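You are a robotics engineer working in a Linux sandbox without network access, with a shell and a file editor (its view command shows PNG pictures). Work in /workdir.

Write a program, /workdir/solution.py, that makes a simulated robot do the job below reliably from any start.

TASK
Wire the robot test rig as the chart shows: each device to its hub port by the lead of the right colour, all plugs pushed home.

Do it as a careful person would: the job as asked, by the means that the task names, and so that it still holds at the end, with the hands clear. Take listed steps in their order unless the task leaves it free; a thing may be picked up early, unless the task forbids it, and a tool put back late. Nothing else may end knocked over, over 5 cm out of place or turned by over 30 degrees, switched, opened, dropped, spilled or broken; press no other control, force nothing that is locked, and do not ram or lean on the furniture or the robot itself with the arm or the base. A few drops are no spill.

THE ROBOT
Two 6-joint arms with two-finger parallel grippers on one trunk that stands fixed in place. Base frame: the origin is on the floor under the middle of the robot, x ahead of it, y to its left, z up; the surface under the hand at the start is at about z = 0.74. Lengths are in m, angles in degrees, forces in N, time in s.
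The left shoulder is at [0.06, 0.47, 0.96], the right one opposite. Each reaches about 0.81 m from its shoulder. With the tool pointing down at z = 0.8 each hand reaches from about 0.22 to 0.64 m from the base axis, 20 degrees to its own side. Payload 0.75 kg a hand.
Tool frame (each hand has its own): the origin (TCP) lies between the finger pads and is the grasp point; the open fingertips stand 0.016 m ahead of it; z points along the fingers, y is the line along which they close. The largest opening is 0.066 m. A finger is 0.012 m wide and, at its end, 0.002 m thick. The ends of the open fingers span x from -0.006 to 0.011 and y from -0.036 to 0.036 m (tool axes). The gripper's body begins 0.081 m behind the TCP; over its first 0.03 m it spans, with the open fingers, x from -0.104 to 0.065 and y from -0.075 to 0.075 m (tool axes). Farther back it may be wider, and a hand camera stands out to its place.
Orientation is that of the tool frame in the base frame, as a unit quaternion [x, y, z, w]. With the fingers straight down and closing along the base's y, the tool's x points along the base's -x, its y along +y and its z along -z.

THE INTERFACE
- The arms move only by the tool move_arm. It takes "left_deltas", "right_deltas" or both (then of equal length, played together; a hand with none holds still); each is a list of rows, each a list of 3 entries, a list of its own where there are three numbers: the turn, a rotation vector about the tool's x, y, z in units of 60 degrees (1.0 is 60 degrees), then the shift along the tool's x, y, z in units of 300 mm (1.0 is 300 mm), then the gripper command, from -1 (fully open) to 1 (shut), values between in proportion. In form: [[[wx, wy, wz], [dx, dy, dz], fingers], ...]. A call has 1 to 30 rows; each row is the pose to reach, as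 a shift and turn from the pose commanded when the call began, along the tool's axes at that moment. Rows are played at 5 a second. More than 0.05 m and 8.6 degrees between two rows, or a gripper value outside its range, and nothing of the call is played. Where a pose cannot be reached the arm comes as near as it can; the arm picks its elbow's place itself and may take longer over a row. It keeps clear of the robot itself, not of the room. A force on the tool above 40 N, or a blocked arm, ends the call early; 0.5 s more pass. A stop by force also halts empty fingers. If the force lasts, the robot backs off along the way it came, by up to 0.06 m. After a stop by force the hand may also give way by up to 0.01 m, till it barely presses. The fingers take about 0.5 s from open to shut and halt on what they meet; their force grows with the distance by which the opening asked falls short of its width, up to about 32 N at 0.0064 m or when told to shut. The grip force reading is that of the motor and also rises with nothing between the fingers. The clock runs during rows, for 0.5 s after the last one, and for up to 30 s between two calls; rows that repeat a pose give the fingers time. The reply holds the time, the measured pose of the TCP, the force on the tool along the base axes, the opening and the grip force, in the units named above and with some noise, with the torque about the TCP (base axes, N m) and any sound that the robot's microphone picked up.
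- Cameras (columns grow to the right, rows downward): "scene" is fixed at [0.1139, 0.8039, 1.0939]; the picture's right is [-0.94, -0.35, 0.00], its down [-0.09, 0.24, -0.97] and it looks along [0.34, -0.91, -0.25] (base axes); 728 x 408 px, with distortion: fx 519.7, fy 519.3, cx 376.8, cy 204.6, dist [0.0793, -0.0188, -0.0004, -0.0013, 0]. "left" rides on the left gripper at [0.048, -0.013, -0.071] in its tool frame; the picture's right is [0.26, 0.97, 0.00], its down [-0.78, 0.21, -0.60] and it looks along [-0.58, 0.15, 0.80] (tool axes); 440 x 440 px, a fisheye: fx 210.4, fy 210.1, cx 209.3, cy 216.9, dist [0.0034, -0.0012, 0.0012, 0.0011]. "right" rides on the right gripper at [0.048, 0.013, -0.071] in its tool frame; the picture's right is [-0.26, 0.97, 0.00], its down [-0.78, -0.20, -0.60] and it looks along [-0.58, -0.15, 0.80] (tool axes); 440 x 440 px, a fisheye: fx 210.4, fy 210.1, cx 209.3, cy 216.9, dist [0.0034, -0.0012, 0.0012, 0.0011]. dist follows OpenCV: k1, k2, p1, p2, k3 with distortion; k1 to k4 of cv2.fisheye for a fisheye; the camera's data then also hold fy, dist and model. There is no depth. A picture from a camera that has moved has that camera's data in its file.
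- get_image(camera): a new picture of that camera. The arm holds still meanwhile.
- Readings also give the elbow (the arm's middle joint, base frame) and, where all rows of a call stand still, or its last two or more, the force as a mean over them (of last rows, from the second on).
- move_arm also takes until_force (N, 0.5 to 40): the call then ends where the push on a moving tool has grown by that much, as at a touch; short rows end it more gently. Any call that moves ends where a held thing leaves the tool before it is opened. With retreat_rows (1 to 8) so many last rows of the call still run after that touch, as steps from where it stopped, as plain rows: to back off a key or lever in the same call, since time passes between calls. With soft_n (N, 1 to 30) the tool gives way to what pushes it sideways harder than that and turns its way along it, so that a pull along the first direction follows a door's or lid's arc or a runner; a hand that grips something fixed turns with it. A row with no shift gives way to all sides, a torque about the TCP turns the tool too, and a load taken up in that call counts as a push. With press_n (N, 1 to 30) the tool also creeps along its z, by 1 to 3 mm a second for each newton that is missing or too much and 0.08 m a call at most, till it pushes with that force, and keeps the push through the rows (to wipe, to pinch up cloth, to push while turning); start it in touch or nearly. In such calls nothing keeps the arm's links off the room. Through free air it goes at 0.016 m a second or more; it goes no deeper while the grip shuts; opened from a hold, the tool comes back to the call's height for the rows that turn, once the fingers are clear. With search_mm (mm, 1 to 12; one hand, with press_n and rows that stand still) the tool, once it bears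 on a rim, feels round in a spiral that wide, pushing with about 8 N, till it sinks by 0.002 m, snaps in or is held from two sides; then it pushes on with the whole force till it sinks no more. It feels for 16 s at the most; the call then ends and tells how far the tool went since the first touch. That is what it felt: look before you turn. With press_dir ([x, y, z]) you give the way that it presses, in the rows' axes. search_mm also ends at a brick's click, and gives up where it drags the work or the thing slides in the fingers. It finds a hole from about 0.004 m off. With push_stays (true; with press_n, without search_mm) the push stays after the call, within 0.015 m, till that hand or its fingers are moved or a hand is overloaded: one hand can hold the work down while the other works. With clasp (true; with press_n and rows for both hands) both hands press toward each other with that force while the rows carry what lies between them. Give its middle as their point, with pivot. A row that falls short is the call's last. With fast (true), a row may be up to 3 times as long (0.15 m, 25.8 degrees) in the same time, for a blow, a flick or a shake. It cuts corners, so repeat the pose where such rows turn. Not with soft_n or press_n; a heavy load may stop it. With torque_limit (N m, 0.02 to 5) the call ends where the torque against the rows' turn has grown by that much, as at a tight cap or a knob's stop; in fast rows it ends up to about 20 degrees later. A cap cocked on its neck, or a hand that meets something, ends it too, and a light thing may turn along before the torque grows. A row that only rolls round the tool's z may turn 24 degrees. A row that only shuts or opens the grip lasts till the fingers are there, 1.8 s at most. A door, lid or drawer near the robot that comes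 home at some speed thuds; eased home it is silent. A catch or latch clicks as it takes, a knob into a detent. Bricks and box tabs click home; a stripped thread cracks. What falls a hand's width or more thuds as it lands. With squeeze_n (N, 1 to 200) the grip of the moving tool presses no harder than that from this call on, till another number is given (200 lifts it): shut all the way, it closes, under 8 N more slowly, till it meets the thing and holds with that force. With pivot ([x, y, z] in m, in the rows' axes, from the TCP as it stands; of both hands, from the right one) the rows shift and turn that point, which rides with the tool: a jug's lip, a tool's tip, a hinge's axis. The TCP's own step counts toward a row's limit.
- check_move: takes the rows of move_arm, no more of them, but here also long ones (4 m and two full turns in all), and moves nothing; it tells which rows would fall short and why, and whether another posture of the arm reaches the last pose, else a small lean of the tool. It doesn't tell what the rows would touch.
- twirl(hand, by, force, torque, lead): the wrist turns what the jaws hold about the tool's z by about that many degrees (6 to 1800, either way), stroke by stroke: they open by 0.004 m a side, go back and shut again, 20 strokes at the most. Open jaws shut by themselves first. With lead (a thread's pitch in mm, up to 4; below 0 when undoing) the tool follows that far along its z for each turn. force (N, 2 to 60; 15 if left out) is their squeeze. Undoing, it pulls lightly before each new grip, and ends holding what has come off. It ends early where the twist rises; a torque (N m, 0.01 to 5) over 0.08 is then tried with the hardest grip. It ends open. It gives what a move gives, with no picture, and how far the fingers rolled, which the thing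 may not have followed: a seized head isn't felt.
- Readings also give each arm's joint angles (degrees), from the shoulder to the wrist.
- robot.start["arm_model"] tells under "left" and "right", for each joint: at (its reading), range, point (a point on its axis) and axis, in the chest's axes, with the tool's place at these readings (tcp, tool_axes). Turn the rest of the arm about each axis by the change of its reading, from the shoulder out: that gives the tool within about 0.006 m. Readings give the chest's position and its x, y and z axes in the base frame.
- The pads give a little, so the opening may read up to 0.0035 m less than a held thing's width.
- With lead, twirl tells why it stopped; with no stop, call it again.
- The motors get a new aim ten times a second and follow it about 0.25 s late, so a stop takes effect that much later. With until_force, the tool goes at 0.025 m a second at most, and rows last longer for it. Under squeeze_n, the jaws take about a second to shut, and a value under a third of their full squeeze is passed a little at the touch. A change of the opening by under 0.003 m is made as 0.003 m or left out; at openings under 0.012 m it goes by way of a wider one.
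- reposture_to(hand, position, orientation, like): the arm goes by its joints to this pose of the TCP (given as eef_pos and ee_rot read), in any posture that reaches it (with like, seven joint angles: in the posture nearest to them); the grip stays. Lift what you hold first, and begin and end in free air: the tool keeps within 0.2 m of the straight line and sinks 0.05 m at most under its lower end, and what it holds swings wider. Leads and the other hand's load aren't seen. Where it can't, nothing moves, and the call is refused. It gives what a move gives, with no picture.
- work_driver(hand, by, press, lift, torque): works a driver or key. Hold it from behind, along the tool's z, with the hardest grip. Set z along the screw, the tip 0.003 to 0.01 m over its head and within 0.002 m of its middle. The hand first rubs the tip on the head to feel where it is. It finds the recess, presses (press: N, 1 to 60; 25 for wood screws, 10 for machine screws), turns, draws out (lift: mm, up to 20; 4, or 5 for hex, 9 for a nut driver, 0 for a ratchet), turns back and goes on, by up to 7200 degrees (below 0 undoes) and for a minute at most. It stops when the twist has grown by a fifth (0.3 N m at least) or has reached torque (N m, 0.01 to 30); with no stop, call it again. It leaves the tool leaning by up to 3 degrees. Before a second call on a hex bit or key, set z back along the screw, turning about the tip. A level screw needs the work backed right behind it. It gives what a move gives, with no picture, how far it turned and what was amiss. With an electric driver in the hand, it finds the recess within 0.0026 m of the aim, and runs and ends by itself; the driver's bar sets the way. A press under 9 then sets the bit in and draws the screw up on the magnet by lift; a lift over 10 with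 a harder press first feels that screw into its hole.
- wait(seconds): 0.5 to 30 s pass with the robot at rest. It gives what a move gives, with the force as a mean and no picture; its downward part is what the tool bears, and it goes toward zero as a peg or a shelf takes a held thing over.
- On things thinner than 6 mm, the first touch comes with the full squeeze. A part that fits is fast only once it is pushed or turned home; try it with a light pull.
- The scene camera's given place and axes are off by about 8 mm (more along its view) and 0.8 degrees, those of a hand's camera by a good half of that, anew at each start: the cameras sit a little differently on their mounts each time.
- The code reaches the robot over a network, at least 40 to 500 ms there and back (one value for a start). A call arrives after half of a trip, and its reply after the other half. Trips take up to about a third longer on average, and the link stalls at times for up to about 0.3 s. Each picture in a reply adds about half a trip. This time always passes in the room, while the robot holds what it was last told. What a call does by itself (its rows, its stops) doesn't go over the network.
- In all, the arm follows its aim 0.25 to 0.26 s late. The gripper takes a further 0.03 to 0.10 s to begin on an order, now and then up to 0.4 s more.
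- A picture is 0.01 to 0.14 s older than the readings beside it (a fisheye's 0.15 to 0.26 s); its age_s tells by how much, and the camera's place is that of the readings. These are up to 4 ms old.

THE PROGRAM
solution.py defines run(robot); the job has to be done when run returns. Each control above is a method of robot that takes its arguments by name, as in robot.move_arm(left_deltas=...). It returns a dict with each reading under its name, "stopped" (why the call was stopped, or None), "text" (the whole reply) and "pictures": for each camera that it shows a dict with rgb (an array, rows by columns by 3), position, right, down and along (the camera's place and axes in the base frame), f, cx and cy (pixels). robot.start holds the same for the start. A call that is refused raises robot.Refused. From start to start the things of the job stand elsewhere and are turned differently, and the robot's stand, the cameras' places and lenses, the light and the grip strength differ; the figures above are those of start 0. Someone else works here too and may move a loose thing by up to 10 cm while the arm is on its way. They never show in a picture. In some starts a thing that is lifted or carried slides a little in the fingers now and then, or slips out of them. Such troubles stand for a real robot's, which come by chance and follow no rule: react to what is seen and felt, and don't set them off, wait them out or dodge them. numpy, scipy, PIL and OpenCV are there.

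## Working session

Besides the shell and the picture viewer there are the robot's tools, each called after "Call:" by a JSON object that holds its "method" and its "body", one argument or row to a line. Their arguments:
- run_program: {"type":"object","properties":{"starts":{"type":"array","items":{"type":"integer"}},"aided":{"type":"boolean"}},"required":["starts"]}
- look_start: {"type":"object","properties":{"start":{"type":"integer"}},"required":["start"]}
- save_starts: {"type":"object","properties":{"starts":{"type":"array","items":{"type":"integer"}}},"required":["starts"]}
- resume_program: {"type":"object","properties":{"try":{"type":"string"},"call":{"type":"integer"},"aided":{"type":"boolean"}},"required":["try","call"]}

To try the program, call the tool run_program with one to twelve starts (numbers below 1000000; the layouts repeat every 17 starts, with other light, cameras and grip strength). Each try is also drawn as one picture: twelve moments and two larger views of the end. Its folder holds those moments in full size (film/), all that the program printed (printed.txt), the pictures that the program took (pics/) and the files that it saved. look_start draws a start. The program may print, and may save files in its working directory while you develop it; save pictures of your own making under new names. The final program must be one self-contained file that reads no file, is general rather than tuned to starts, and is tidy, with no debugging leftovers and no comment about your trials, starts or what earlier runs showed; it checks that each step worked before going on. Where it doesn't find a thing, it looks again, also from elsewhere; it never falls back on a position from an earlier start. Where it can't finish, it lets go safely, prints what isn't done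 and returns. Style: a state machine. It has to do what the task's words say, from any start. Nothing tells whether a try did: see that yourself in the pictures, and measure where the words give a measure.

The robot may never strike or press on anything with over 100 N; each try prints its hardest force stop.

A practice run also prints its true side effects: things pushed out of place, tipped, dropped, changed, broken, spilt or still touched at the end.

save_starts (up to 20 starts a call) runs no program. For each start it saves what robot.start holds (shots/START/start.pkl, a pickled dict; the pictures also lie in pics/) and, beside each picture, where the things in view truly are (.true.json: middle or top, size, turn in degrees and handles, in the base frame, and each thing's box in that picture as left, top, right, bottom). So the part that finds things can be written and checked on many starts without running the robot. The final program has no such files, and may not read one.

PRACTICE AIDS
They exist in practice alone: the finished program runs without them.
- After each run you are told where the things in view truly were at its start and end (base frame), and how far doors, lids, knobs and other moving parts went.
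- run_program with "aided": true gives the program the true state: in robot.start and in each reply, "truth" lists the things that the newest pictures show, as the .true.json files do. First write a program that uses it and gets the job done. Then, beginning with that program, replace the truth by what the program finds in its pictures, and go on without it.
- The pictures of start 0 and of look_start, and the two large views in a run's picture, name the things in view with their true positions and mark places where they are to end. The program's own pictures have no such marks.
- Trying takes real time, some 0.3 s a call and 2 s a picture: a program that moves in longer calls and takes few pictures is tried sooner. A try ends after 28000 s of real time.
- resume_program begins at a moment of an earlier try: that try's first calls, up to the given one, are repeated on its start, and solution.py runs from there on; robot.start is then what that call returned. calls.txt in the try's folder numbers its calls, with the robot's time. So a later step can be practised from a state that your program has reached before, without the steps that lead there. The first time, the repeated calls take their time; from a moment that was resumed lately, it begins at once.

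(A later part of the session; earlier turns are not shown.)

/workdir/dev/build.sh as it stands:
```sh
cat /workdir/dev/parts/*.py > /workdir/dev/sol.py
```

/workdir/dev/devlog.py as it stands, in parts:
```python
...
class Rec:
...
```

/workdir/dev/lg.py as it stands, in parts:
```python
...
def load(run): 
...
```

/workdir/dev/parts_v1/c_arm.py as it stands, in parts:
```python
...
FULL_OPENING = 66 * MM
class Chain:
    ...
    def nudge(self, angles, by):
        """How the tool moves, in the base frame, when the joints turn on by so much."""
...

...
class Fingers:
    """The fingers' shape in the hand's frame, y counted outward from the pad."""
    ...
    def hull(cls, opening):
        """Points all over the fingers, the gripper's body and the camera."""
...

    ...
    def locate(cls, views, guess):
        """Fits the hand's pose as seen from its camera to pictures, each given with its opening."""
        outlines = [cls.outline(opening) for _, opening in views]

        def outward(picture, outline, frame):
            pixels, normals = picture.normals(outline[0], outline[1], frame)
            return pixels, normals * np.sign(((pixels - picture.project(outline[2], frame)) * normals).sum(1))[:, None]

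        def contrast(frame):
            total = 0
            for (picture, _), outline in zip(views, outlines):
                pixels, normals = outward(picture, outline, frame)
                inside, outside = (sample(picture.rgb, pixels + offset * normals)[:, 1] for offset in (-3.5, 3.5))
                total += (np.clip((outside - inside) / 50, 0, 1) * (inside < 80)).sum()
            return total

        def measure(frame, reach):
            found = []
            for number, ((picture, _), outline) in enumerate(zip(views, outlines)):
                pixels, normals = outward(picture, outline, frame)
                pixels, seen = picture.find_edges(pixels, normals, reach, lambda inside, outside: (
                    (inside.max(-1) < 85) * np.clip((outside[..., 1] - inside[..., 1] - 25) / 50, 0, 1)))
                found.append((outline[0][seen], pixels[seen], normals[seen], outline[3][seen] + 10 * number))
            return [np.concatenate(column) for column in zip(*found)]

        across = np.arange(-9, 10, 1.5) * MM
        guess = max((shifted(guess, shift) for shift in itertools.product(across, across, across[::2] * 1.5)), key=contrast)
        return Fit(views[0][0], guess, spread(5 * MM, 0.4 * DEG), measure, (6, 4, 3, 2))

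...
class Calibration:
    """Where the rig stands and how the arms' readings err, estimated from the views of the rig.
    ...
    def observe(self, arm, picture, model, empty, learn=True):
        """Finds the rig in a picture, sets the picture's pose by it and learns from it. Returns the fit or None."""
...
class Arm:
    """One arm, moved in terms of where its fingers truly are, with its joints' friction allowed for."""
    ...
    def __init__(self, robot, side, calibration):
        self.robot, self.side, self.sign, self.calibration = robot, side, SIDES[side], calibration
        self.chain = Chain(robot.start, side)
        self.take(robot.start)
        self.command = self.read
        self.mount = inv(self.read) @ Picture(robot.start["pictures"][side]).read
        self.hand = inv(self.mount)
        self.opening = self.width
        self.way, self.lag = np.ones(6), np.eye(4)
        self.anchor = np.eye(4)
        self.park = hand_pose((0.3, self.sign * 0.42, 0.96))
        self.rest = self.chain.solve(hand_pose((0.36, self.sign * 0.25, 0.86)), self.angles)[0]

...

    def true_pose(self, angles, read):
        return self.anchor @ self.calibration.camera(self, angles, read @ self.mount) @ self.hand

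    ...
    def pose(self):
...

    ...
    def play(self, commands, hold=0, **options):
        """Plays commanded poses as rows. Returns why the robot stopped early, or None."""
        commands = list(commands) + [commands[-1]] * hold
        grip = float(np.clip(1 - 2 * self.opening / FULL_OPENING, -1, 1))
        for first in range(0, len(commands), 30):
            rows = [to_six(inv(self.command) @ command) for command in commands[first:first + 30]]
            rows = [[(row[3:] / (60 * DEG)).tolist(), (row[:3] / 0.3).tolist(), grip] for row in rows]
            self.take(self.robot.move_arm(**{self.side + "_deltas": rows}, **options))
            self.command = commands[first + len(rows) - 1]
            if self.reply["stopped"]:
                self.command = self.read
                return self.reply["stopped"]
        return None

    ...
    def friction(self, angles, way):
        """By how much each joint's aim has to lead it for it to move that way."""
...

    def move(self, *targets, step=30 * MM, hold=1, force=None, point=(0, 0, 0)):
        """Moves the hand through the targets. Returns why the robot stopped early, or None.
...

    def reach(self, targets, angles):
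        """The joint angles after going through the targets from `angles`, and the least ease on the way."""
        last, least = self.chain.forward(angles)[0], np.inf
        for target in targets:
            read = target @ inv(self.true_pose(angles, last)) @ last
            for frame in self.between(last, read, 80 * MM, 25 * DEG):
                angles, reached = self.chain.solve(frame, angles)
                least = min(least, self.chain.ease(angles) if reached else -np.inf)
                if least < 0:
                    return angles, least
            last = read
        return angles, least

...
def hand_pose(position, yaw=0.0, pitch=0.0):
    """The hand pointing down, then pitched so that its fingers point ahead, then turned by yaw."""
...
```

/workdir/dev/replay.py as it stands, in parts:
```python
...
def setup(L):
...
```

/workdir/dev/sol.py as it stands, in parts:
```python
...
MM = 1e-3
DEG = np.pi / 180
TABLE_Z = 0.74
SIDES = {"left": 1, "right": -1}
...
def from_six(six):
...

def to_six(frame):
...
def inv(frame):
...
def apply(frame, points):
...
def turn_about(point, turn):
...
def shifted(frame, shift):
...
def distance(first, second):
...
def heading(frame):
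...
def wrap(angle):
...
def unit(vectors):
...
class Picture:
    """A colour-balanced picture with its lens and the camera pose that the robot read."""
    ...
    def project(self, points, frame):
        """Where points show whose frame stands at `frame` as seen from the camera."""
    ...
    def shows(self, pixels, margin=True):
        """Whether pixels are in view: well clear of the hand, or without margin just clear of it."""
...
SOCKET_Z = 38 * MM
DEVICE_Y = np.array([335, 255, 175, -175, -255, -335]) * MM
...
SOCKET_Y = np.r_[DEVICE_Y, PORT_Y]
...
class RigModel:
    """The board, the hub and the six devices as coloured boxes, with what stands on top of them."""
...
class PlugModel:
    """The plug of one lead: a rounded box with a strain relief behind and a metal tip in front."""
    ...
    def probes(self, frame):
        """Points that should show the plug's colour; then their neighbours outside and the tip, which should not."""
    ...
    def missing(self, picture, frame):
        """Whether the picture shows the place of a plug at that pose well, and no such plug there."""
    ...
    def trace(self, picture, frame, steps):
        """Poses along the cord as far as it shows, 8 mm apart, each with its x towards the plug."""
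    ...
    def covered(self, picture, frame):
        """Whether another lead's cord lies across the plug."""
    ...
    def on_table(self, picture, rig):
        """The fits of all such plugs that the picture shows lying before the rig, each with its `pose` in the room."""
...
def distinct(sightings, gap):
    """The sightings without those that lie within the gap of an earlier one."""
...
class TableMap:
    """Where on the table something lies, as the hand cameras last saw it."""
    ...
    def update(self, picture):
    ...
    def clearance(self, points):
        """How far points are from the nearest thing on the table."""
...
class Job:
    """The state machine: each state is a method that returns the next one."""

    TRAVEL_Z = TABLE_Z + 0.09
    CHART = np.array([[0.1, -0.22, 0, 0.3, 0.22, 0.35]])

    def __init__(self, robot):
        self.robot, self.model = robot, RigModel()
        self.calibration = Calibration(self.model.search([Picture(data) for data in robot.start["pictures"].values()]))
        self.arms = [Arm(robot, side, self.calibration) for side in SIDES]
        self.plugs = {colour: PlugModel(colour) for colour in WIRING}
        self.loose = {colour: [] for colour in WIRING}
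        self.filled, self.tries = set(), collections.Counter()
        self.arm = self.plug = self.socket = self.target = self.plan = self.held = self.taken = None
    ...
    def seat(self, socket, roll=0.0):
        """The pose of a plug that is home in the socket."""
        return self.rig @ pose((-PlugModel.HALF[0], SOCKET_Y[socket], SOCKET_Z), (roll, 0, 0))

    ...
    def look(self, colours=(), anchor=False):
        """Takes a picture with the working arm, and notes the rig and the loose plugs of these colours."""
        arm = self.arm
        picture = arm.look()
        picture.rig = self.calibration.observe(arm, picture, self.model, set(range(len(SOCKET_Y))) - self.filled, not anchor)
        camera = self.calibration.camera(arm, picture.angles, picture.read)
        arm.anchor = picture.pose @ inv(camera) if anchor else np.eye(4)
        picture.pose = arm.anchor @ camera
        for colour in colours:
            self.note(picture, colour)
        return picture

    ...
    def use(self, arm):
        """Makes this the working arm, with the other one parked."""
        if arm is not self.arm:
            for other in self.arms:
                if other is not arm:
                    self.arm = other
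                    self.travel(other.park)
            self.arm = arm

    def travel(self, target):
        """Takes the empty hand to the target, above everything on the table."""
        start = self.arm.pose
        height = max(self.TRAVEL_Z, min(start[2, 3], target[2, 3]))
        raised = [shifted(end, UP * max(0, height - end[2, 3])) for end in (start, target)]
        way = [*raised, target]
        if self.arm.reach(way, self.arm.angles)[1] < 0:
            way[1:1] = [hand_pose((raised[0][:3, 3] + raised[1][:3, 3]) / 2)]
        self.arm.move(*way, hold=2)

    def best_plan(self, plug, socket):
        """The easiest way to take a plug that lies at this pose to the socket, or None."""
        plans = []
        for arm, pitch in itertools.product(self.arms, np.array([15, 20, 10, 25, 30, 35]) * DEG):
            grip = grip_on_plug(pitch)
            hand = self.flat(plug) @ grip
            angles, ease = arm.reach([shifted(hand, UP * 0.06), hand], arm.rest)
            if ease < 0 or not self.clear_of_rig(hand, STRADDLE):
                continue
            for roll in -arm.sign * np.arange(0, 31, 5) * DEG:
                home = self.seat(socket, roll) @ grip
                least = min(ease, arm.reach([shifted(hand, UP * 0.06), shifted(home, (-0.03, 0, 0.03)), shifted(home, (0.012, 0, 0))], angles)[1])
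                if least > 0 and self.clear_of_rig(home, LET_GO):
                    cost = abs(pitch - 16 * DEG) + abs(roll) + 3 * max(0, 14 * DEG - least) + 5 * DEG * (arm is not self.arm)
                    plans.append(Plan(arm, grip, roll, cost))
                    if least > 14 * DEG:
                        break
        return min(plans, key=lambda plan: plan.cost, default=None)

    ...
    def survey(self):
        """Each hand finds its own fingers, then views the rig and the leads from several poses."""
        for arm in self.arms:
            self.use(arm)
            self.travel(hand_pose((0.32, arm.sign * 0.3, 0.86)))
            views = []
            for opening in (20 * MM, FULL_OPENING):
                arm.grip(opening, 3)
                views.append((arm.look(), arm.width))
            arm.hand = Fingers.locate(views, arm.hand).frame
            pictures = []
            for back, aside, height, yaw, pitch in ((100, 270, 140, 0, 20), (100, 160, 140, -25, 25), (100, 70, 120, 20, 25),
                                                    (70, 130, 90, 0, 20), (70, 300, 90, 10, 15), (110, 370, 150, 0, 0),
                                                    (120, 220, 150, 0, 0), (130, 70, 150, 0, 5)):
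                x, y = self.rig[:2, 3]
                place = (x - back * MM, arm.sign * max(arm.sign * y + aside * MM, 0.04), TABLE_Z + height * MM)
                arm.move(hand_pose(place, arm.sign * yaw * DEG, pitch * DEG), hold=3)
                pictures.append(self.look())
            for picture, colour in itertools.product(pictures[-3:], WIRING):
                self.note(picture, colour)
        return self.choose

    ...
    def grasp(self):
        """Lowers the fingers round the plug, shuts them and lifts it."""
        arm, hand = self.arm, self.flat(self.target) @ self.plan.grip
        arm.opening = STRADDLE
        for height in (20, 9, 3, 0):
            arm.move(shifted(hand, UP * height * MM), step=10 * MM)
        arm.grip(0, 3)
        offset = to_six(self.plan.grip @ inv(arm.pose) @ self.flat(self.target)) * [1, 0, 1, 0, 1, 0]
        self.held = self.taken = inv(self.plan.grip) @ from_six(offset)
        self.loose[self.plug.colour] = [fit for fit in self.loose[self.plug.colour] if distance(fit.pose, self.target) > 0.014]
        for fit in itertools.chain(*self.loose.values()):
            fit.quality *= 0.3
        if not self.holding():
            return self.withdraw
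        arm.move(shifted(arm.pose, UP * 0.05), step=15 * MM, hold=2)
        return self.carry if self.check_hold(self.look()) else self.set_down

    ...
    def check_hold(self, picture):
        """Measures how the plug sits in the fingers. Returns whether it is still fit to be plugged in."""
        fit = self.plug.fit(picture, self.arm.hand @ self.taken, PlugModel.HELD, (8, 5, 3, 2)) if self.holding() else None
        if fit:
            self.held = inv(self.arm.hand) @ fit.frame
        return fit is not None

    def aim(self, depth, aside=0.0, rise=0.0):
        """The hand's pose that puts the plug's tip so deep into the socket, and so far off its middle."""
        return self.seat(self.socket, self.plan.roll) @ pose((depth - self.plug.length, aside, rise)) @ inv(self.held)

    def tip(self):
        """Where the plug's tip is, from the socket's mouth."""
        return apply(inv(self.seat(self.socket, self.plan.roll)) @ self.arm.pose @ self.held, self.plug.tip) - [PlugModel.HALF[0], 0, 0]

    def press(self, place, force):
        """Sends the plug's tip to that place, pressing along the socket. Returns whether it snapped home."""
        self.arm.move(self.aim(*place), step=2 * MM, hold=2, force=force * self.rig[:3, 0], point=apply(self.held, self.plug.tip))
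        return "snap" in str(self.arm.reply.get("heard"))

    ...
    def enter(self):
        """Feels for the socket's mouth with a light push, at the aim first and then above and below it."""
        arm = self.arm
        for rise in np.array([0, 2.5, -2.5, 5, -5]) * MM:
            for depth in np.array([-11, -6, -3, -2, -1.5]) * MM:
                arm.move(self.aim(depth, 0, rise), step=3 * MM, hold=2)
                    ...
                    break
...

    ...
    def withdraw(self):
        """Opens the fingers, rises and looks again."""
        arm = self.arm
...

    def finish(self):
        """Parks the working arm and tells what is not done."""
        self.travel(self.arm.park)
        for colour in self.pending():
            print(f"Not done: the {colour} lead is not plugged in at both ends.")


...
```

View /workdir/v/a.png

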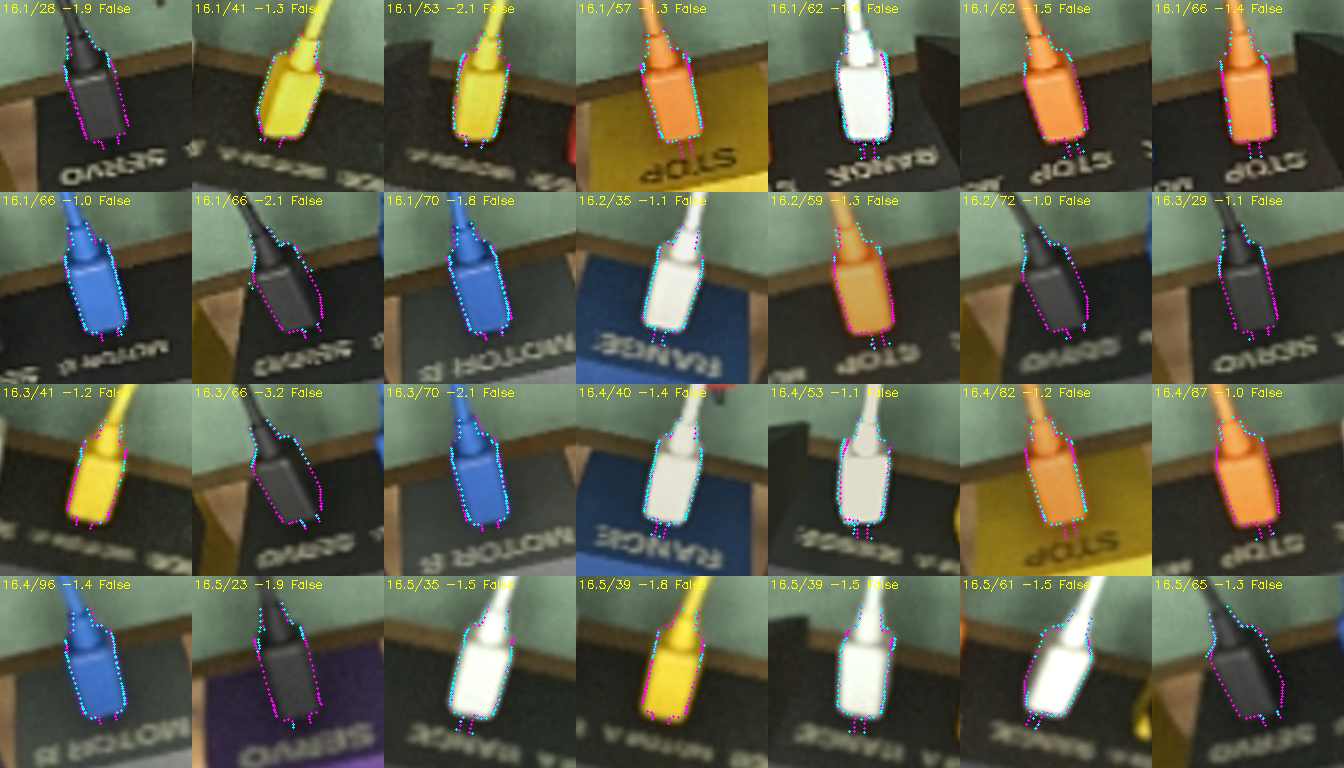

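```bash
cd /workdir/dev; cat > parts/d_job.py <<'E'


def grip_at(pitch, below, along=0.0, yaw=0.0):
    """The hand's pose in the frame of a thing that it holds, with the fingertips so far below the thing's axis."""
    return hand_pose((along, 0, 7.8 * MM * abs(np.sin(pitch)) + 16 * MM * np.cos(pitch) - below), yaw, pitch)


def raised(frame, height):
    return shifted(frame, (0, 0, height))


# ---------------------------------------------------------------------------------- the job

WIRING = {"red": 0, "yellow": 1, "white": 2, "orange": 3, "blue": 4, "black": 5}
STRADDLE, LET_GO = 28 * MM, 22 * MM
PLUG_GRIPS = [(grip_at(pitch * DEG, 5.5 * MM, -3 * MM), abs(pitch - 16) * DEG) for pitch in (15, 20, 10, 25, 30, 35)]
CORD_GRIPS = [(grip_at(pitch * DEG, 4.5 * MM, 0, yaw * DEG), (pitch + yaw / 9) * DEG) for pitch in (5, 15, 25) for yaw in (0, 180)]


@dataclass
class Plan:
    """With which arm and grip a plug is taken, and by how much it is rolled on its way into the socket."""
    arm: Arm
    grip: np.ndarray
    roll: float
    cost: float


class Job:
    """The state machine: each state is a method that returns the next one.

    The leads are plugged in from the middle outwards. A cord that is plugged in would trap any loose
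    plug under it, so such plugs are first laid further out.
    """

    TRAVEL_Z = TABLE_Z + 0.09
    CHART = np.array([[0.1, -0.22, 0, 0.3, 0.22, 0.35]])
    CORD_MARGIN = 55 * MM
    CORD_SPAN = 0.29
    MOST_VISITS, MOST_SEARCHES, MOST_INSPECTIONS = 20, 6, 8

    def __init__(self, robot):
        self.robot, self.model, self.table = robot, RigModel(), TableMap()
        self.calibration = Calibration(self.model.search([Picture(data) for data in robot.start["pictures"].values()]))
        self.arms = [Arm(robot, side, self.calibration) for side in SIDES]
        self.plugs = {colour: PlugModel(colour) for colour in WIRING}
        self.loose = {colour: [] for colour in WIRING}
        self.last_seen = {colour: self.seat(socket) for colour, socket in WIRING.items()}
        self.order = []
        self.filled, self.doubted = {}, []
        self.visits, self.searches, self.fumbles, self.repushes = (collections.Counter() for _ in range(4))
        self.inspections, self.inspected = 0, False
        self.arm = self.plug = self.socket = self.lane = self.target = self.view = self.plan = self.held = self.taken = None

    def run(self):
        state = self.survey
        while state:
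            state = state()

    # ------------------------------------------------------------------------------ what is where

    @property
    def rig(self):
        return self.calibration.rig()

    @staticmethod
    def sockets(colour):
        """The device's socket and the hub's port for that lead."""
        return [WIRING[colour], WIRING[colour] + len(DEVICE_Y)]

    def open_sockets(self, colour):
        return [socket for socket in self.sockets(colour) if socket not in self.filled]

    def pending(self):
        return [colour for colour in WIRING if self.open_sockets(colour)]

    def lying(self, colour):
        """The poses of that lead's loose plugs, as far as they are known, from right to left."""
        return sorted((fit.pose for fit in self.loose[colour][:len(self.open_sockets(colour))]), key=lambda plug: plug[1, 3])

    def plug_for(self, socket):
        return next(self.plugs[colour] for colour in WIRING if socket in self.sockets(colour))

    def seat(self, socket, roll=0.0):
        """The pose of a plug that is home in the socket."""
        return self.rig @ pose((-PlugModel.HALF[0], SOCKET_Y[socket], SOCKET_Z), (roll, 0, 0))

    def flat(self, frame, height=PlugModel.HALF[2]):
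        """The pose, set level at that height over the table."""
        return pose((frame[0, 3], frame[1, 3], self.rig[2, 3] + height), (0, 0, heading(frame)))

    def outward(self, colour, places):
        """How far places lie from the rig's middle, towards the side of that lead's device."""
        return np.sign(DEVICE_Y[WIRING[colour]]) * apply(inv(self.rig), places)[..., 1]

    def look(self, colours=(), anchor=False):
        """Takes a picture with the working arm, and notes the rig and the loose plugs of these colours."""
        arm = self.arm
        picture = arm.look()
        picture.rig = self.calibration.observe(arm, picture, self.model, set(range(len(SOCKET_Y))) - set(self.filled), not anchor)
        camera = self.calibration.camera(arm, picture.angles, picture.read)
        arm.anchor = picture.pose @ inv(camera) if anchor else np.eye(4)
        picture.pose = arm.anchor @ camera
        if colours:
            self.note(picture, colours)
        return picture

    def note(self, picture, colours):
        """Brings the table's map and the loose plugs of these colours up to date with a picture."""
        camera, picture.found = inv(picture.pose), {}
        self.table.update(picture)
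        seated = [apply(camera @ self.seat(socket), (along, 0, 0)) for socket in self.filled for along in (0, -12 * MM)]
        for colour in colours:
            plug = self.plugs[colour]
            found = [fit for fit in plug.on_table(picture, self.rig)
                     if all(np.linalg.norm(np.cross(unit(fit.frame[:3, 3]), place)) > 10 * MM for place in seated)]
            kept = [old for old in self.loose[colour] if not plug.missing(picture, camera @ old.pose)]
            self.loose[colour] = distinct(sorted(found + kept, key=lambda fit: -fit.quality), 14 * MM)
            picture.found[colour] = [fit.pose for fit in found]

    def forget_target(self):
        colour = self.plug.colour
        self.loose[colour] = [fit for fit in self.loose[colour] if distance(fit.pose, self.target) > 14 * MM]
        self.last_seen[colour] = self.target

    # ------------------------------------------------------------------------------ planning

    def working_order(self):
        """The leads of one side from the inner to the outer one, then those of the other side."""
        def inmost(colour):
            return min((self.outward(colour, plug[:3, 3]) for plug in self.lying(colour)), default=np.inf)

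        ranked = sorted(WIRING, key=inmost)
        return sorted(ranked, key=lambda colour: DEVICE_Y[WIRING[colour]] * DEVICE_Y[WIRING[ranked[0]]] < 0)

    def lane_of(self, colour, colours):
        """How far out that lead has to lie to keep clear of the cords that are plugged in before it."""
        earlier = [self.seat(socket)[:3, 3] for other in colours[:colours.index(colour)] for socket in self.sockets(other)]
        return max((self.outward(colour, place) for place in earlier), default=-np.inf) + self.CORD_MARGIN

    def in_the_way(self, colours):
        """The outermost plug that lies where an earlier lead's cord will come: its colour, pose and lane."""
        for colour in reversed(colours):
            lane = self.lane_of(colour, colours)
            plugs = sorted(self.lying(colour), key=lambda plug: -self.outward(colour, plug[:3, 3]))
            if plugs and self.outward(colour, plugs[-1][:3, 3]) < lane - 8 * MM and self.visits[colour] < self.MOST_VISITS / 2:
                if len(plugs) > 1 and self.outward(colour, plugs[0][:3, 3]) < lane + 35 * MM:
                    return colour, plugs[0], lane + 55 * MM
                return colour, plugs[-1], lane
        return None

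    def clear_of_rig(self, hand, opening, spared=None):
        """Whether the hand at that pose keeps clear of the rig, the chart and the plugs in other sockets."""
        points = apply(inv(self.rig) @ hand, Fingers.hull(opening))[:, None]
        plugs = [np.array([-45, -7, -7, 0, 7, 7]) * MM + np.tile([0, SOCKET_Y[socket], SOCKET_Z], 2)
                 for socket in self.filled if socket != spared]
        boxes = np.vstack([self.model.BOXES, self.model.TOPPINGS, self.CHART, *plugs])
        return not ((points > boxes[:, :3] - 3 * MM) & (points < boxes[:, 3:] + 3 * MM)).all(-1).any()

    def ways_to_take(self, hold, grips):
        """The plans by which a hand can take a lead at that pose, each with its joint angles and ease there."""
        colour = self.plug.colour
        for arm, (grip, cost) in itertools.product(self.arms, grips):
            angles, ease = arm.reach([raised(hold @ grip, 0.06), hold @ grip], arm.rest)
            if ease > 0 and self.clear_of_rig(hold @ grip, STRADDLE):
                yield Plan(arm, grip, 0.0, cost + 8 * DEG * (arm.sign * DEVICE_Y[WIRING[colour]] < 0)), angles, ease

    @staticmethod
    def strain(ease):
        return 3 * max(0, 14 * DEG - ease)

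    def plan_to_take(self, hold, grips):
        """The easiest way to take a lead at that pose in order to lay it elsewhere, or None."""
        ways = min(self.ways_to_take(hold, grips), key=lambda way: way[0].cost + self.strain(way[2]), default=[None])
        return ways[0]

    def plan_to_plug(self, plug, socket):
        """The easiest way to take a plug that lies at this pose to the socket, or None."""
        plans = []
        for plan, angles, ease in self.ways_to_take(plug, PLUG_GRIPS):
            for roll in -plan.arm.sign * np.arange(0, 31, 5) * DEG:
                home = self.seat(socket, roll) @ plan.grip
                way = [raised(plug @ plan.grip, 0.07), shifted(home, (-0.04, 0, 0.04)), shifted(home, (0.012, 0, 0))]
                least = min(ease, plan.arm.reach(way, angles)[1])
                if least > 0 and self.clear_of_rig(home, LET_GO, socket):
                    plans.append(Plan(plan.arm, plan.grip, roll, plan.cost + abs(roll) + self.strain(least)))
                    if not self.strain(least):
                        break
        return min(plans, key=lambda plan: plan.cost, default=None)

    def free_spots(self, plug):
        """Poses on bare table for the plug that is now at this pose, the best first."""
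        colour, furthest = self.plug.colour, self.rig[0, 3] - 0.075
        spots = np.array(list(itertools.product(np.arange(furthest, 0.3, -0.006), np.arange(-0.58, 0.58, 0.006), [plug[2, 3]])))
        bend = apply(self.flat(self.target), (-0.16, 0, 0))
        yaws = np.clip(np.arctan2(spots[:, 1] - bend[1], np.abs(spots[:, 0] - bend[0])), -35 * DEG, 35 * DEG)
        axes = np.stack([np.cos(yaws), np.sin(yaws), 0 * yaws], axis=1)
        gaps = np.min([self.table.clearance(spots + along * MM * axes) for along in (-22, -8, 6, 20)], axis=0)
        costs = (np.hypot(spots[:, 0] - np.clip(plug[0, 3], 0.34, furthest - 0.015), spots[:, 1] - plug[1, 3])
                 + 6 * np.maximum(26 * MM - gaps, 0) + 10 * np.maximum(self.lane + 5 * MM - self.outward(colour, spots), 0))
        for socket in set(self.sockets(colour)) & set(self.filled):
            costs += 10 * np.maximum(np.linalg.norm(spots - self.seat(socket)[:3, 3], axis=1) - self.CORD_SPAN, 0)
        for index, part in itertools.product(np.argsort(costs)[:400:8], (0, 0.35, 0.7)):
            yield self.flat(pose(spots[index], (0, 0, yaws[index] + part * wrap(heading(plug) - yaws[index]))))

    # ------------------------------------------------------------------------------ ways to move

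    def use(self, arm):
        """Makes this the working arm, with the other one parked."""
        if arm is not self.arm:
            for other in self.arms:
                if other is not arm:
                    self.arm = other
                    self.travel(other.park)
            self.arm = arm

    def travel(self, target):
        """Takes the empty hand to the target, above everything on the table."""
        arm = self.arm
        height = max(self.TRAVEL_Z, min(arm.pose[2, 3], target[2, 3]))
        way = [raised(end, max(0, height - end[2, 3])) for end in (arm.pose, target)] + [target]
        if arm.reach(way, arm.angles)[1] < 0:
            way[1:1] = [hand_pose((way[0][:3, 3] + way[1][:3, 3]) / 2)]
        arm.move(*way, hold=2)
        if distance(arm.pose, target) > 10 * MM:
            arm.resume()
            arm.move(target, hold=2)

    def overlook(self, x, y, height=0.13):
        """Takes the open hand of that side over this place, or as near to it as it reaches."""
        self.use(self.arms[int(y < 0)] if abs(y) > 0.05 else self.arm)
        self.arm.opening = FULL_OPENING
        self.travel(self.arm.within_reach(hand_pose((max(x, 0.3), y, TABLE_Z + height), 0, 8 * DEG)))

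    def lower_onto(self, hand):
        """Lowers the open fingers step by step. Returns whether nothing was in their way."""
        for height in np.array([20, 9, 3, 0]) * MM:
            stopped = self.arm.move(raised(hand, height), step=10 * MM)
            if stopped or height < 5 * MM and self.arm.pose[2, 3] > hand[2, 3] + height + 5 * MM:
                return False
        return True

    def holding(self):
        return 11.5 * MM < self.arm.width < 14.5 * MM

    def check_hold(self, picture):
        """Measures how the plug sits in the fingers. Returns whether it is still fit to be plugged in."""
        fit = self.plug.fit(picture, self.arm.hand @ self.taken, PlugModel.HELD, (8, 5, 3, 2)) if self.holding() else None
        if fit:
            self.held = inv(self.arm.hand) @ fit.frame
        return fit is not None and not self.plug.covered(picture, fit.frame)

    def aim(self, depth, aside=0.0, rise=0.0):
        """The hand's pose that puts the plug's tip so deep into the socket, and so far off its middle."""
        return self.seat(self.socket, self.plan.roll) @ pose((depth - self.plug.length, aside, rise)) @ inv(self.held)

    def tip(self):
        """Where the plug's tip is, from the socket's mouth."""
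        return apply(inv(self.seat(self.socket, self.plan.roll)) @ self.arm.pose @ self.held, self.plug.tip) - [PlugModel.HALF[0], 0, 0]

    def press(self, place, force):
        """Sends the plug's tip to that place, pressing along the socket. Returns whether it snapped home."""
        self.arm.move(self.aim(*place), step=2 * MM, hold=2, force=force * self.rig[:3, 0], point=apply(self.held, self.plug.tip))
        return self.arm.heard("snap")

    # ------------------------------------------------------------------------------ the states

    def survey(self):
        """Each hand finds its own fingers, then views the rig and the leads from several poses."""
        for arm in self.arms:
            self.use(arm)
            self.travel(hand_pose((0.32, arm.sign * 0.3, 0.86)))
            views = []
            for opening in (20 * MM, FULL_OPENING):
                arm.grip(opening, 3)
                views.append((arm.look(), arm.width))
            arm.hand = Fingers.locate(views, arm.hand).frame
            pictures = []
            for back, aside, height, yaw, pitch in ((100, 270, 140, 0, 20), (100, 160, 140, -25, 25), (100, 70, 120, 20, 25),
                                                    (70, 130, 90, 0, 20), (70, 300, 90, 10, 15), (110, 370, 150, 0, 0),
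                                                    (120, 220, 150, 0, 0), (130, 70, 150, 0, 5)):
                x, y = self.rig[:2, 3]
                place = (x - back * MM, y + arm.sign * aside * MM, TABLE_Z + height * MM)
                arm.move(arm.within_reach(hand_pose(place, arm.sign * yaw * DEG, pitch * DEG)), hold=3)
                pictures.append(self.look())
            for picture in pictures[:2] + pictures[-3:]:
                self.note(picture, WIRING)
        return self.choose

    def choose(self):
        """Picks what to do next: check the sockets, seek a plug, lay one out of the way or plug one in."""
        colours = [colour for colour in self.pending() if self.visits[colour] < self.MOST_VISITS]
        if self.doubted:
            return self.retake
        if (any(arm.popped for arm in self.arms) or not colours and not self.inspected) and self.inspections < self.MOST_INSPECTIONS:
            return self.inspect
        for colour in colours:
            if len(self.loose[colour]) < len(self.open_sockets(colour)) and self.searches[colour] < self.MOST_SEARCHES:
                self.plug = self.plugs[colour]
                return self.search
        self.order = self.order or self.working_order()
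        colours = [colour for colour in self.order if colour in colours and self.loose[colour]]
        if not colours:
            return self.finish
        colours.sort(key=lambda colour: len(self.open_sockets(colour)))
        nuisance = self.in_the_way(colours)
        if nuisance:
            (colour, self.target, self.lane), self.socket = nuisance, None
        else:
            colour, self.lane = colours[0], -np.inf
            pairs = zip(self.lying(colour), sorted(self.open_sockets(colour), key=lambda socket: SOCKET_Y[socket]))
            self.target, self.socket = max(pairs, key=lambda pair: abs(pair[0][1, 3] - self.seat(pair[1])[1, 3]))
        self.plug, self.inspected = self.plugs[colour], False
        self.visits[colour] += 1
        return self.approach

    def search(self):
        """Looks over the table, from where the lead was last seen on, till its loose plugs are found."""
        colour, count = self.plug.colour, self.searches[self.plug.colour]
        self.searches[colour] += 1
        last = (self.lying(colour) + [self.last_seen[colour]])[0][:2, 3]
        places = itertools.product(self.rig[0, 3] - np.array([0.07, 0.18]) - 0.02 * (count % 3), np.arange(-0.5, 0.55, 0.11) + 0.04 * (count % 2))
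        for x, y in sorted(places, key=lambda place: np.linalg.norm(place - last))[:8 + 6 * count]:
            self.overlook(x, y)
            self.look(self.pending())
            if len(self.loose[colour]) >= len(self.open_sockets(colour)):
                break
        return self.choose

    def approach(self):
        """Hovers over the plug till a picture shows it where the hand is aimed, and sees whether it lies free."""
        colour = self.plug.colour
        for _ in range(4):
            plug = self.flat(self.target)
            self.plan = None if self.socket is None else self.plan_to_plug(plug, self.socket)
            if self.plan is None:
                self.socket, self.plan = None, self.plan_to_take(plug, PLUG_GRIPS)
            if self.plan is None:
                self.overlook(min(plug[0, 3], self.rig[0, 3] - 0.06), plug[1, 3], 0.1)
            else:
                self.use(self.plan.arm)
                self.arm.opening = STRADDLE + 8 * MM
                hover = raised(plug @ self.plan.grip, 0.05)
                if distance(self.arm.pose, hover) < 0.03:
                    self.arm.move(hover, hold=2)
                else:
                    self.travel(hover)
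            self.view = self.look([colour])
            found = [other for other in self.view.found[colour] if distance(other, plug) < 0.035]
            if not found:
                if self.plug.missing(self.view, inv(self.view.pose) @ plug) or not self.plug.trace(self.view, inv(self.view.pose) @ plug, 3):
                    self.forget_target()
                    return self.choose
                return self.tug
            self.target = min(found, key=lambda other: distance(other, plug))
            if distance(plug, self.target) > 20 * MM:
                self.note(self.view, self.pending())
            if distance(plug, self.target) < 8 * MM and abs(wrap(heading(plug) - heading(self.target))) < 12 * DEG:
                return self.grasp if self.plan and self.fumbles[colour] < 2 else self.tug
        return self.choose

    def grasp(self):
        """Lowers the fingers round the plug, shuts them and lifts it."""
        arm, plug, seen = self.arm, self.flat(self.target), inv(self.view.pose) @ self.target
        room = self.plug.room(self.view, seen, seen @ pose((-3 * MM, 0, 0)))
        if room.min() < 13 * MM or self.plug.covered(self.view, seen):
            return self.tug
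        jaws = np.clip(room - 4 * MM, 9.5 * MM, STRADDLE / 2)
        arm.opening = jaws.sum()
        self.fumbles[self.plug.colour] += 1
        if not self.lower_onto(plug @ pose((0, (jaws[0] - jaws[1]) / 2, 0)) @ self.plan.grip):
            return self.withdraw
        arm.grip(0, 3)
        offset = to_six(self.plan.grip @ inv(arm.pose) @ plug) * [1, 0, 1, 0, 1, 0]
        self.held = self.taken = inv(self.plan.grip) @ from_six(offset)
        self.disturb()
        if not self.holding():
            return self.withdraw
        arm.move(raised(arm.pose, 0.05), step=15 * MM, hold=2)
        if self.socket is None:
            self.fumbles[self.plug.colour] = 0
            return self.set_down
        return self.carry if self.check_hold(self.look()) else self.set_down

    def disturb(self):
        """Notes that the target leaves its place, and that its cord may shift the other plugs."""
        self.forget_target()
        for fit in itertools.chain(*self.loose.values()):
            fit.quality *= 0.3

    def tug(self):
        """Takes a plug that doesn't lie free by its cord, and draws it out backwards."""
        seen = inv(self.view.pose) @ self.target
        holds = [seen @ pose((-20 * MM, 0, 0))] + self.plug.trace(self.view, seen, 12)
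        rooms = [min(self.plug.room(self.view, seen, hold).min(), 14 * MM) - 0.3 * MM * index for index, hold in enumerate(holds)]
        self.fumbles[self.plug.colour] = 0
        for index in np.argsort(rooms)[::-1]:
            hold = self.flat(self.view.pose @ holds[index], 2.5 * MM)
            self.plan = self.plan_to_take(hold, CORD_GRIPS)
            if self.plan:
                break
        else:
            return self.choose
        self.use(self.plan.arm)
        arm = self.arm
        arm.opening = 18 * MM
        self.travel(raised(hold @ self.plan.grip, 0.05))
        self.lower_onto(hold @ self.plan.grip)
        arm.grip(0, 3)
        self.disturb()
        if not MM < arm.width < 9 * MM:
            return self.withdraw
        self.held = inv(self.plan.grip) @ pose((distance(hold, self.target), 0, 2 * MM))
        for back in (50 * MM, 25 * MM):
            drawn = hold @ pose((-back, 0, 8 * MM)) @ self.plan.grip
            if drawn[0, 3] > 0.25 and self.clear_of_rig(drawn, LET_GO) and arm.reach([drawn], arm.angles)[1] > 0:
                arm.move(raised(arm.pose, 8 * MM), drawn, step=8 * MM)
                break
        return self.set_down

    def carry(self):
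        """Brings the plug before its socket, over the cords that are plugged in."""
        way = raised(self.arm.pose, 0.02), raised(self.aim(-35 * MM), 0.04), self.aim(-30 * MM), self.aim(-17 * MM)
        stopped = self.arm.move(*way, step=20 * MM, hold=2)
        return self.enter if not stopped and self.check_hold(self.look(anchor=True)) else self.set_down

    def enter(self):
        """Feels for the socket's mouth with a light push, at the aim first and then above and below it."""
        arm = self.arm
        for rise in np.array([0, 2.5, -2.5, 5, -5]) * MM:
            for depth in np.array([-11, -6, -3, -2, -1.5]) * MM:
                arm.move(self.aim(depth, 0, rise), step=3 * MM, hold=2)
                if depth > -4 * MM and np.linalg.norm(self.tip()[1:] - [0, rise]) < 1.1 * MM:
                    break
            if not self.holding() or np.linalg.norm(self.tip()[1:] - [0, rise]) > 4 * MM:
                break
            self.press((3 * MM, 0, rise), 4)
            if self.tip()[0] < 2.2 * MM:
                self.press(self.tip() + [MM, 0, 0], 11)
            if self.tip()[0] > 2.0 * MM:
                return self.push
            arm.move(self.aim(-24 * MM, 0, rise), self.aim(-17 * MM, 0, rise), step=6 * MM, hold=2)
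            if not self.check_hold(self.look(anchor=True)):
                break
        arm.move(self.aim(-25 * MM), step=8 * MM)
        return self.set_down

    def push(self):
        """Pushes harder step by step till the plug snaps in, then right home."""
        line = self.tip()[1:]
        for force in (12, 17, 21, 25, 28, 31):
            if self.press((min(self.tip()[0] + 2 * MM, self.plug.length), *line), force):
                self.press((self.plug.length, *line), max(force, 22))
                return self.release
            if self.arm.reply["stopped"] or not self.holding():
                break
        self.arm.move(self.aim(-25 * MM, *line), step=5 * MM, hold=2)
        return self.set_down

    def release(self):
        """Eases the push, lets the plug go, backs away and looks at it."""
        arm, place = self.arm, self.seat(self.socket)[:3, 3]
        self.filled[self.socket] = self.plan
        self.fumbles[self.plug.colour], self.last_seen[self.plug.colour] = 0, self.seat(self.socket)
        self.press(self.tip(), 5)
        arm.grip(LET_GO, 2)
        arm.move(arm.pose @ pose((0, 0, -0.04)), step=10 * MM)
        arm.opening = FULL_OPENING
        self.travel(arm.within_reach(hand_pose((place[0] - 0.07, place[1], TABLE_Z + 0.13), 0, 10 * DEG)))
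        self.look(self.pending())
        return self.choose

    def set_down(self):
        """Lays what the fingers hold on a bare spot of the table."""
        arm = self.arm
        lifted = raised(arm.pose, max(0, TABLE_Z + 0.065 - arm.pose[2, 3]))
        for spot in self.free_spots(arm.pose @ self.held) if arm.width > MM else ():
            hand = raised(spot @ inv(self.held), 2 * MM)
            way = [lifted, raised(hand, 0.05), raised(hand, 0.012), hand]
            if arm.reach(way, arm.angles)[1] > 0 and self.clear_of_rig(hand, STRADDLE):
                if not arm.move(*way[:-1], step=20 * MM):
                    arm.move(hand, step=5 * MM)
                break
        return self.withdraw

    def withdraw(self):
        """Opens the fingers, rises and looks again."""
        arm = self.arm
        self.last_seen[self.plug.colour] = arm.pose
        arm.grip(max(arm.opening, LET_GO), 2)
        arm.move(raised(arm.pose, max(0.01, self.TRAVEL_Z - arm.pose[2, 3])), step=15 * MM)
        arm.opening = FULL_OPENING
        self.travel(arm.within_reach(hand_pose((max(arm.pose[0, 3], 0.3), arm.pose[1, 3], TABLE_Z + 0.125), 0, 8 * DEG)))
        self.look(self.pending())
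        return self.choose

    def inspect(self):
        """Looks at every plug that should be home, and notes those that have come out or stand proud."""
        self.inspections, self.inspected = self.inspections + 1, True
        for arm in self.arms:
            arm.popped = False
        unchecked, order = set(self.filled), sorted(self.filled, key=lambda socket: -self.arm.sign * SOCKET_Y[socket])
        for aside, socket in itertools.product((-0.035, 0.02), order):
            if socket not in unchecked:
                continue
            x, y = self.seat(socket)[:2, 3]
            self.overlook(x - 0.06, y + order_sign(order) * aside)
            picture = self.look(anchor=True)
            for other in sorted(unchecked) if picture.rig else ():
                plug, seat = self.plug_for(other), inv(picture.pose) @ self.seat(other)
                if abs(inv(seat)[1, 3]) < 0.07 and picture.shows(picture.project(plug.probes(seat)[0], seat)).all():
                    unchecked.remove(other)
                    fit = plug.fit(picture, seat, PlugModel.SEATED, (6, 4, 3, 2))
                    if not fit:
                        del self.filled[other]
                        self.last_seen[plug.colour] = self.seat(other)
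                    elif to_six(inv(seat) @ fit.frame)[0] < -2.5 * MM and self.repushes[other] < 2:
                        self.doubted.append((other, -to_six(inv(seat) @ fit.frame)[0]))
        return self.choose

    def retake(self):
        """Grips a plug that stands proud of its socket and pushes it home."""
        self.socket, proud = self.doubted.pop()
        self.plug, self.plan, self.inspected = self.plug_for(self.socket), self.filled[self.socket], False
        self.repushes[self.socket] += 1
        self.use(self.plan.arm)
        arm = self.arm
        arm.opening = LET_GO
        self.held = inv(self.plan.grip)
        self.travel(self.aim(self.plug.length - proud) @ pose((0, 0, -0.05)))
        self.look(anchor=True)
        for back in (25, 12, 4, 0):
            arm.move(self.aim(self.plug.length - proud) @ pose((0, 0, -back * MM)), step=8 * MM)
        arm.grip(0, 3)
        line = self.tip()[1:]
        for force in (12, 20, 27) if self.holding() else ():
            self.press((self.plug.length, *line), force)
        return self.release

    def finish(self):
        """Parks the working arm and tells what is not done."""
        self.travel(self.arm.park)
        for colour in self.pending():
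            print(f"Not done: the {colour} lead is not plugged in at both ends.")


def order_sign(order):
    return np.sign(SOCKET_Y[order[0]])


def run(robot):
    Job(robot).run()
E
python - <<'E'
p='/workdir/dev/parts/c_arm.py'; s=open(p).read()
s=s.replace('''        self.way, self.lag = np.ones(6), np.eye(4)
''','''        self.way, self.lag = np.ones(6), np.eye(4)
        self.popped = False
''')
s=s.replace('''    def true_pose(self''','''    def heard(self, sound):
        return sound in str(self.reply.get("heard"))

    def true_pose(self''')
s=s.replace('''            self.command = commands[first + len(rows) - 1]
''','''            self.command = commands[first + len(rows) - 1]
            self.popped |= self.heard("pop")
''')
s=s.replace('''    def reach(self, targets, angles):''','''    def resume(self):
        """Takes up the command anew from where the hand is, after a row that the arm couldn't follow."""
        self.lag = np.eye(4)
        self.command = self.chain.nudge(self.angles, self.friction(self.angles, self.way)) @ self.read

    def within_reach(self, target):
        """The target, or the nearest pose towards the shoulder that the arm reaches with ease."""
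        inward = unit((self.chain.points[0] - target[:3, 3]) * [1, 1, 0])
        for pull in np.arange(0, 0.3, 0.015):
            eased = turn_about(target[:3, 3] + pull * inward, np.cross([0, 0, 1], inward) * min(4 * pull, 15 * DEG)) @ shifted(target, pull * inward)
            if self.reach([eased], self.rest)[1] > 8 * DEG:
                return eased
        return self.park

    def reach(self, targets, angles):''')
open(p,'w').write(s)
E
sh build.sh; python - <<'E'
from replay import *
import time
np.set_printoptions(precision=3,suppress=True,linewidth=200)
L=load('16.4'); model,cal,arms=setup(L)
for A in arms.values():
  for t in ((0.49,-0.1,0.87),(0.49,0.0,0.87),(0.3,0.47,0.87),(0.3,0.2,0.87),(0.5,0.58,0.87),(0.3,0.03,0.87)):
    e=A.within_reach(hand_pose(np.array(t)*[1,A.sign,1],0,8*DEG)); print(A.side,t,e[:3,3],e[:3,2],np.degrees(A.reach([e],A.rest)[0]).round())
E
```

```text
left (0.49, -0.1, 0.87) [ 0.445 -0.04   0.87 ] [ 0.292 -0.202 -0.935] [55. 53. 45. -8. 63. 58.]
left (0.49, 0.0, 0.87) [0.47  0.022 0.87 ] [ 0.219 -0.087 -0.972] [50. 50. 48. -7. 70. 52.]
left (0.3, 0.47, 0.87) [0.3  0.47 0.87] [ 0.139  0.    -0.99 ] [ -0. -14. 145.   0.  41.  -0.]
left (0.3, 0.2, 0.87) [0.3  0.2  0.87] [ 0.139  0.    -0.99 ] [ 52.   9. 118.  -8.  49.  57.]
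left (0.5, 0.58, 0.87) [0.5  0.58 0.87] [ 0.139  0.    -0.99 ] [-15.  22.  98.   3.  53. -16.]
left (0.3, 0.03, 0.87) [0.3  0.03 0.87] [ 0.139  0.    -0.99 ] [64. 32. 80. -8. 64. 67.]
right (0.49, -0.1, 0.87) [0.445 0.04  0.87 ] [ 0.292  0.202 -0.935] [55. 53. 45. -8. 63. 58.]
right (0.49, 0.0, 0.87) [ 0.47  -0.022  0.87 ] [ 0.219  0.087 -0.972] [50. 50. 48. -7. 70. 52.]
right (0.3, 0.47, 0.87) [ 0.3  -0.47  0.87] [ 0.139  0.    -0.99 ] [  0. -14. 145.  -0.  41.  -0.]
right (0.3, 0.2, 0.87) [ 0.3  -0.2   0.87] [ 0.139  0.    -0.99 ] [ 52.   9. 118.  -8.  49.  57.]
right (0.5, 0.58, 0.87) [ 0.5  -0.58  0.87] [ 0.139  0.    -0.99 ] [-15.  22.  98.   3.  53. -16.]
right (0.3, 0.03, 0.87) [ 0.3  -0.03  0.87] [ 0.139  0.    -0.99 ] [64. 32. 80. -8. 65. 67.]
```

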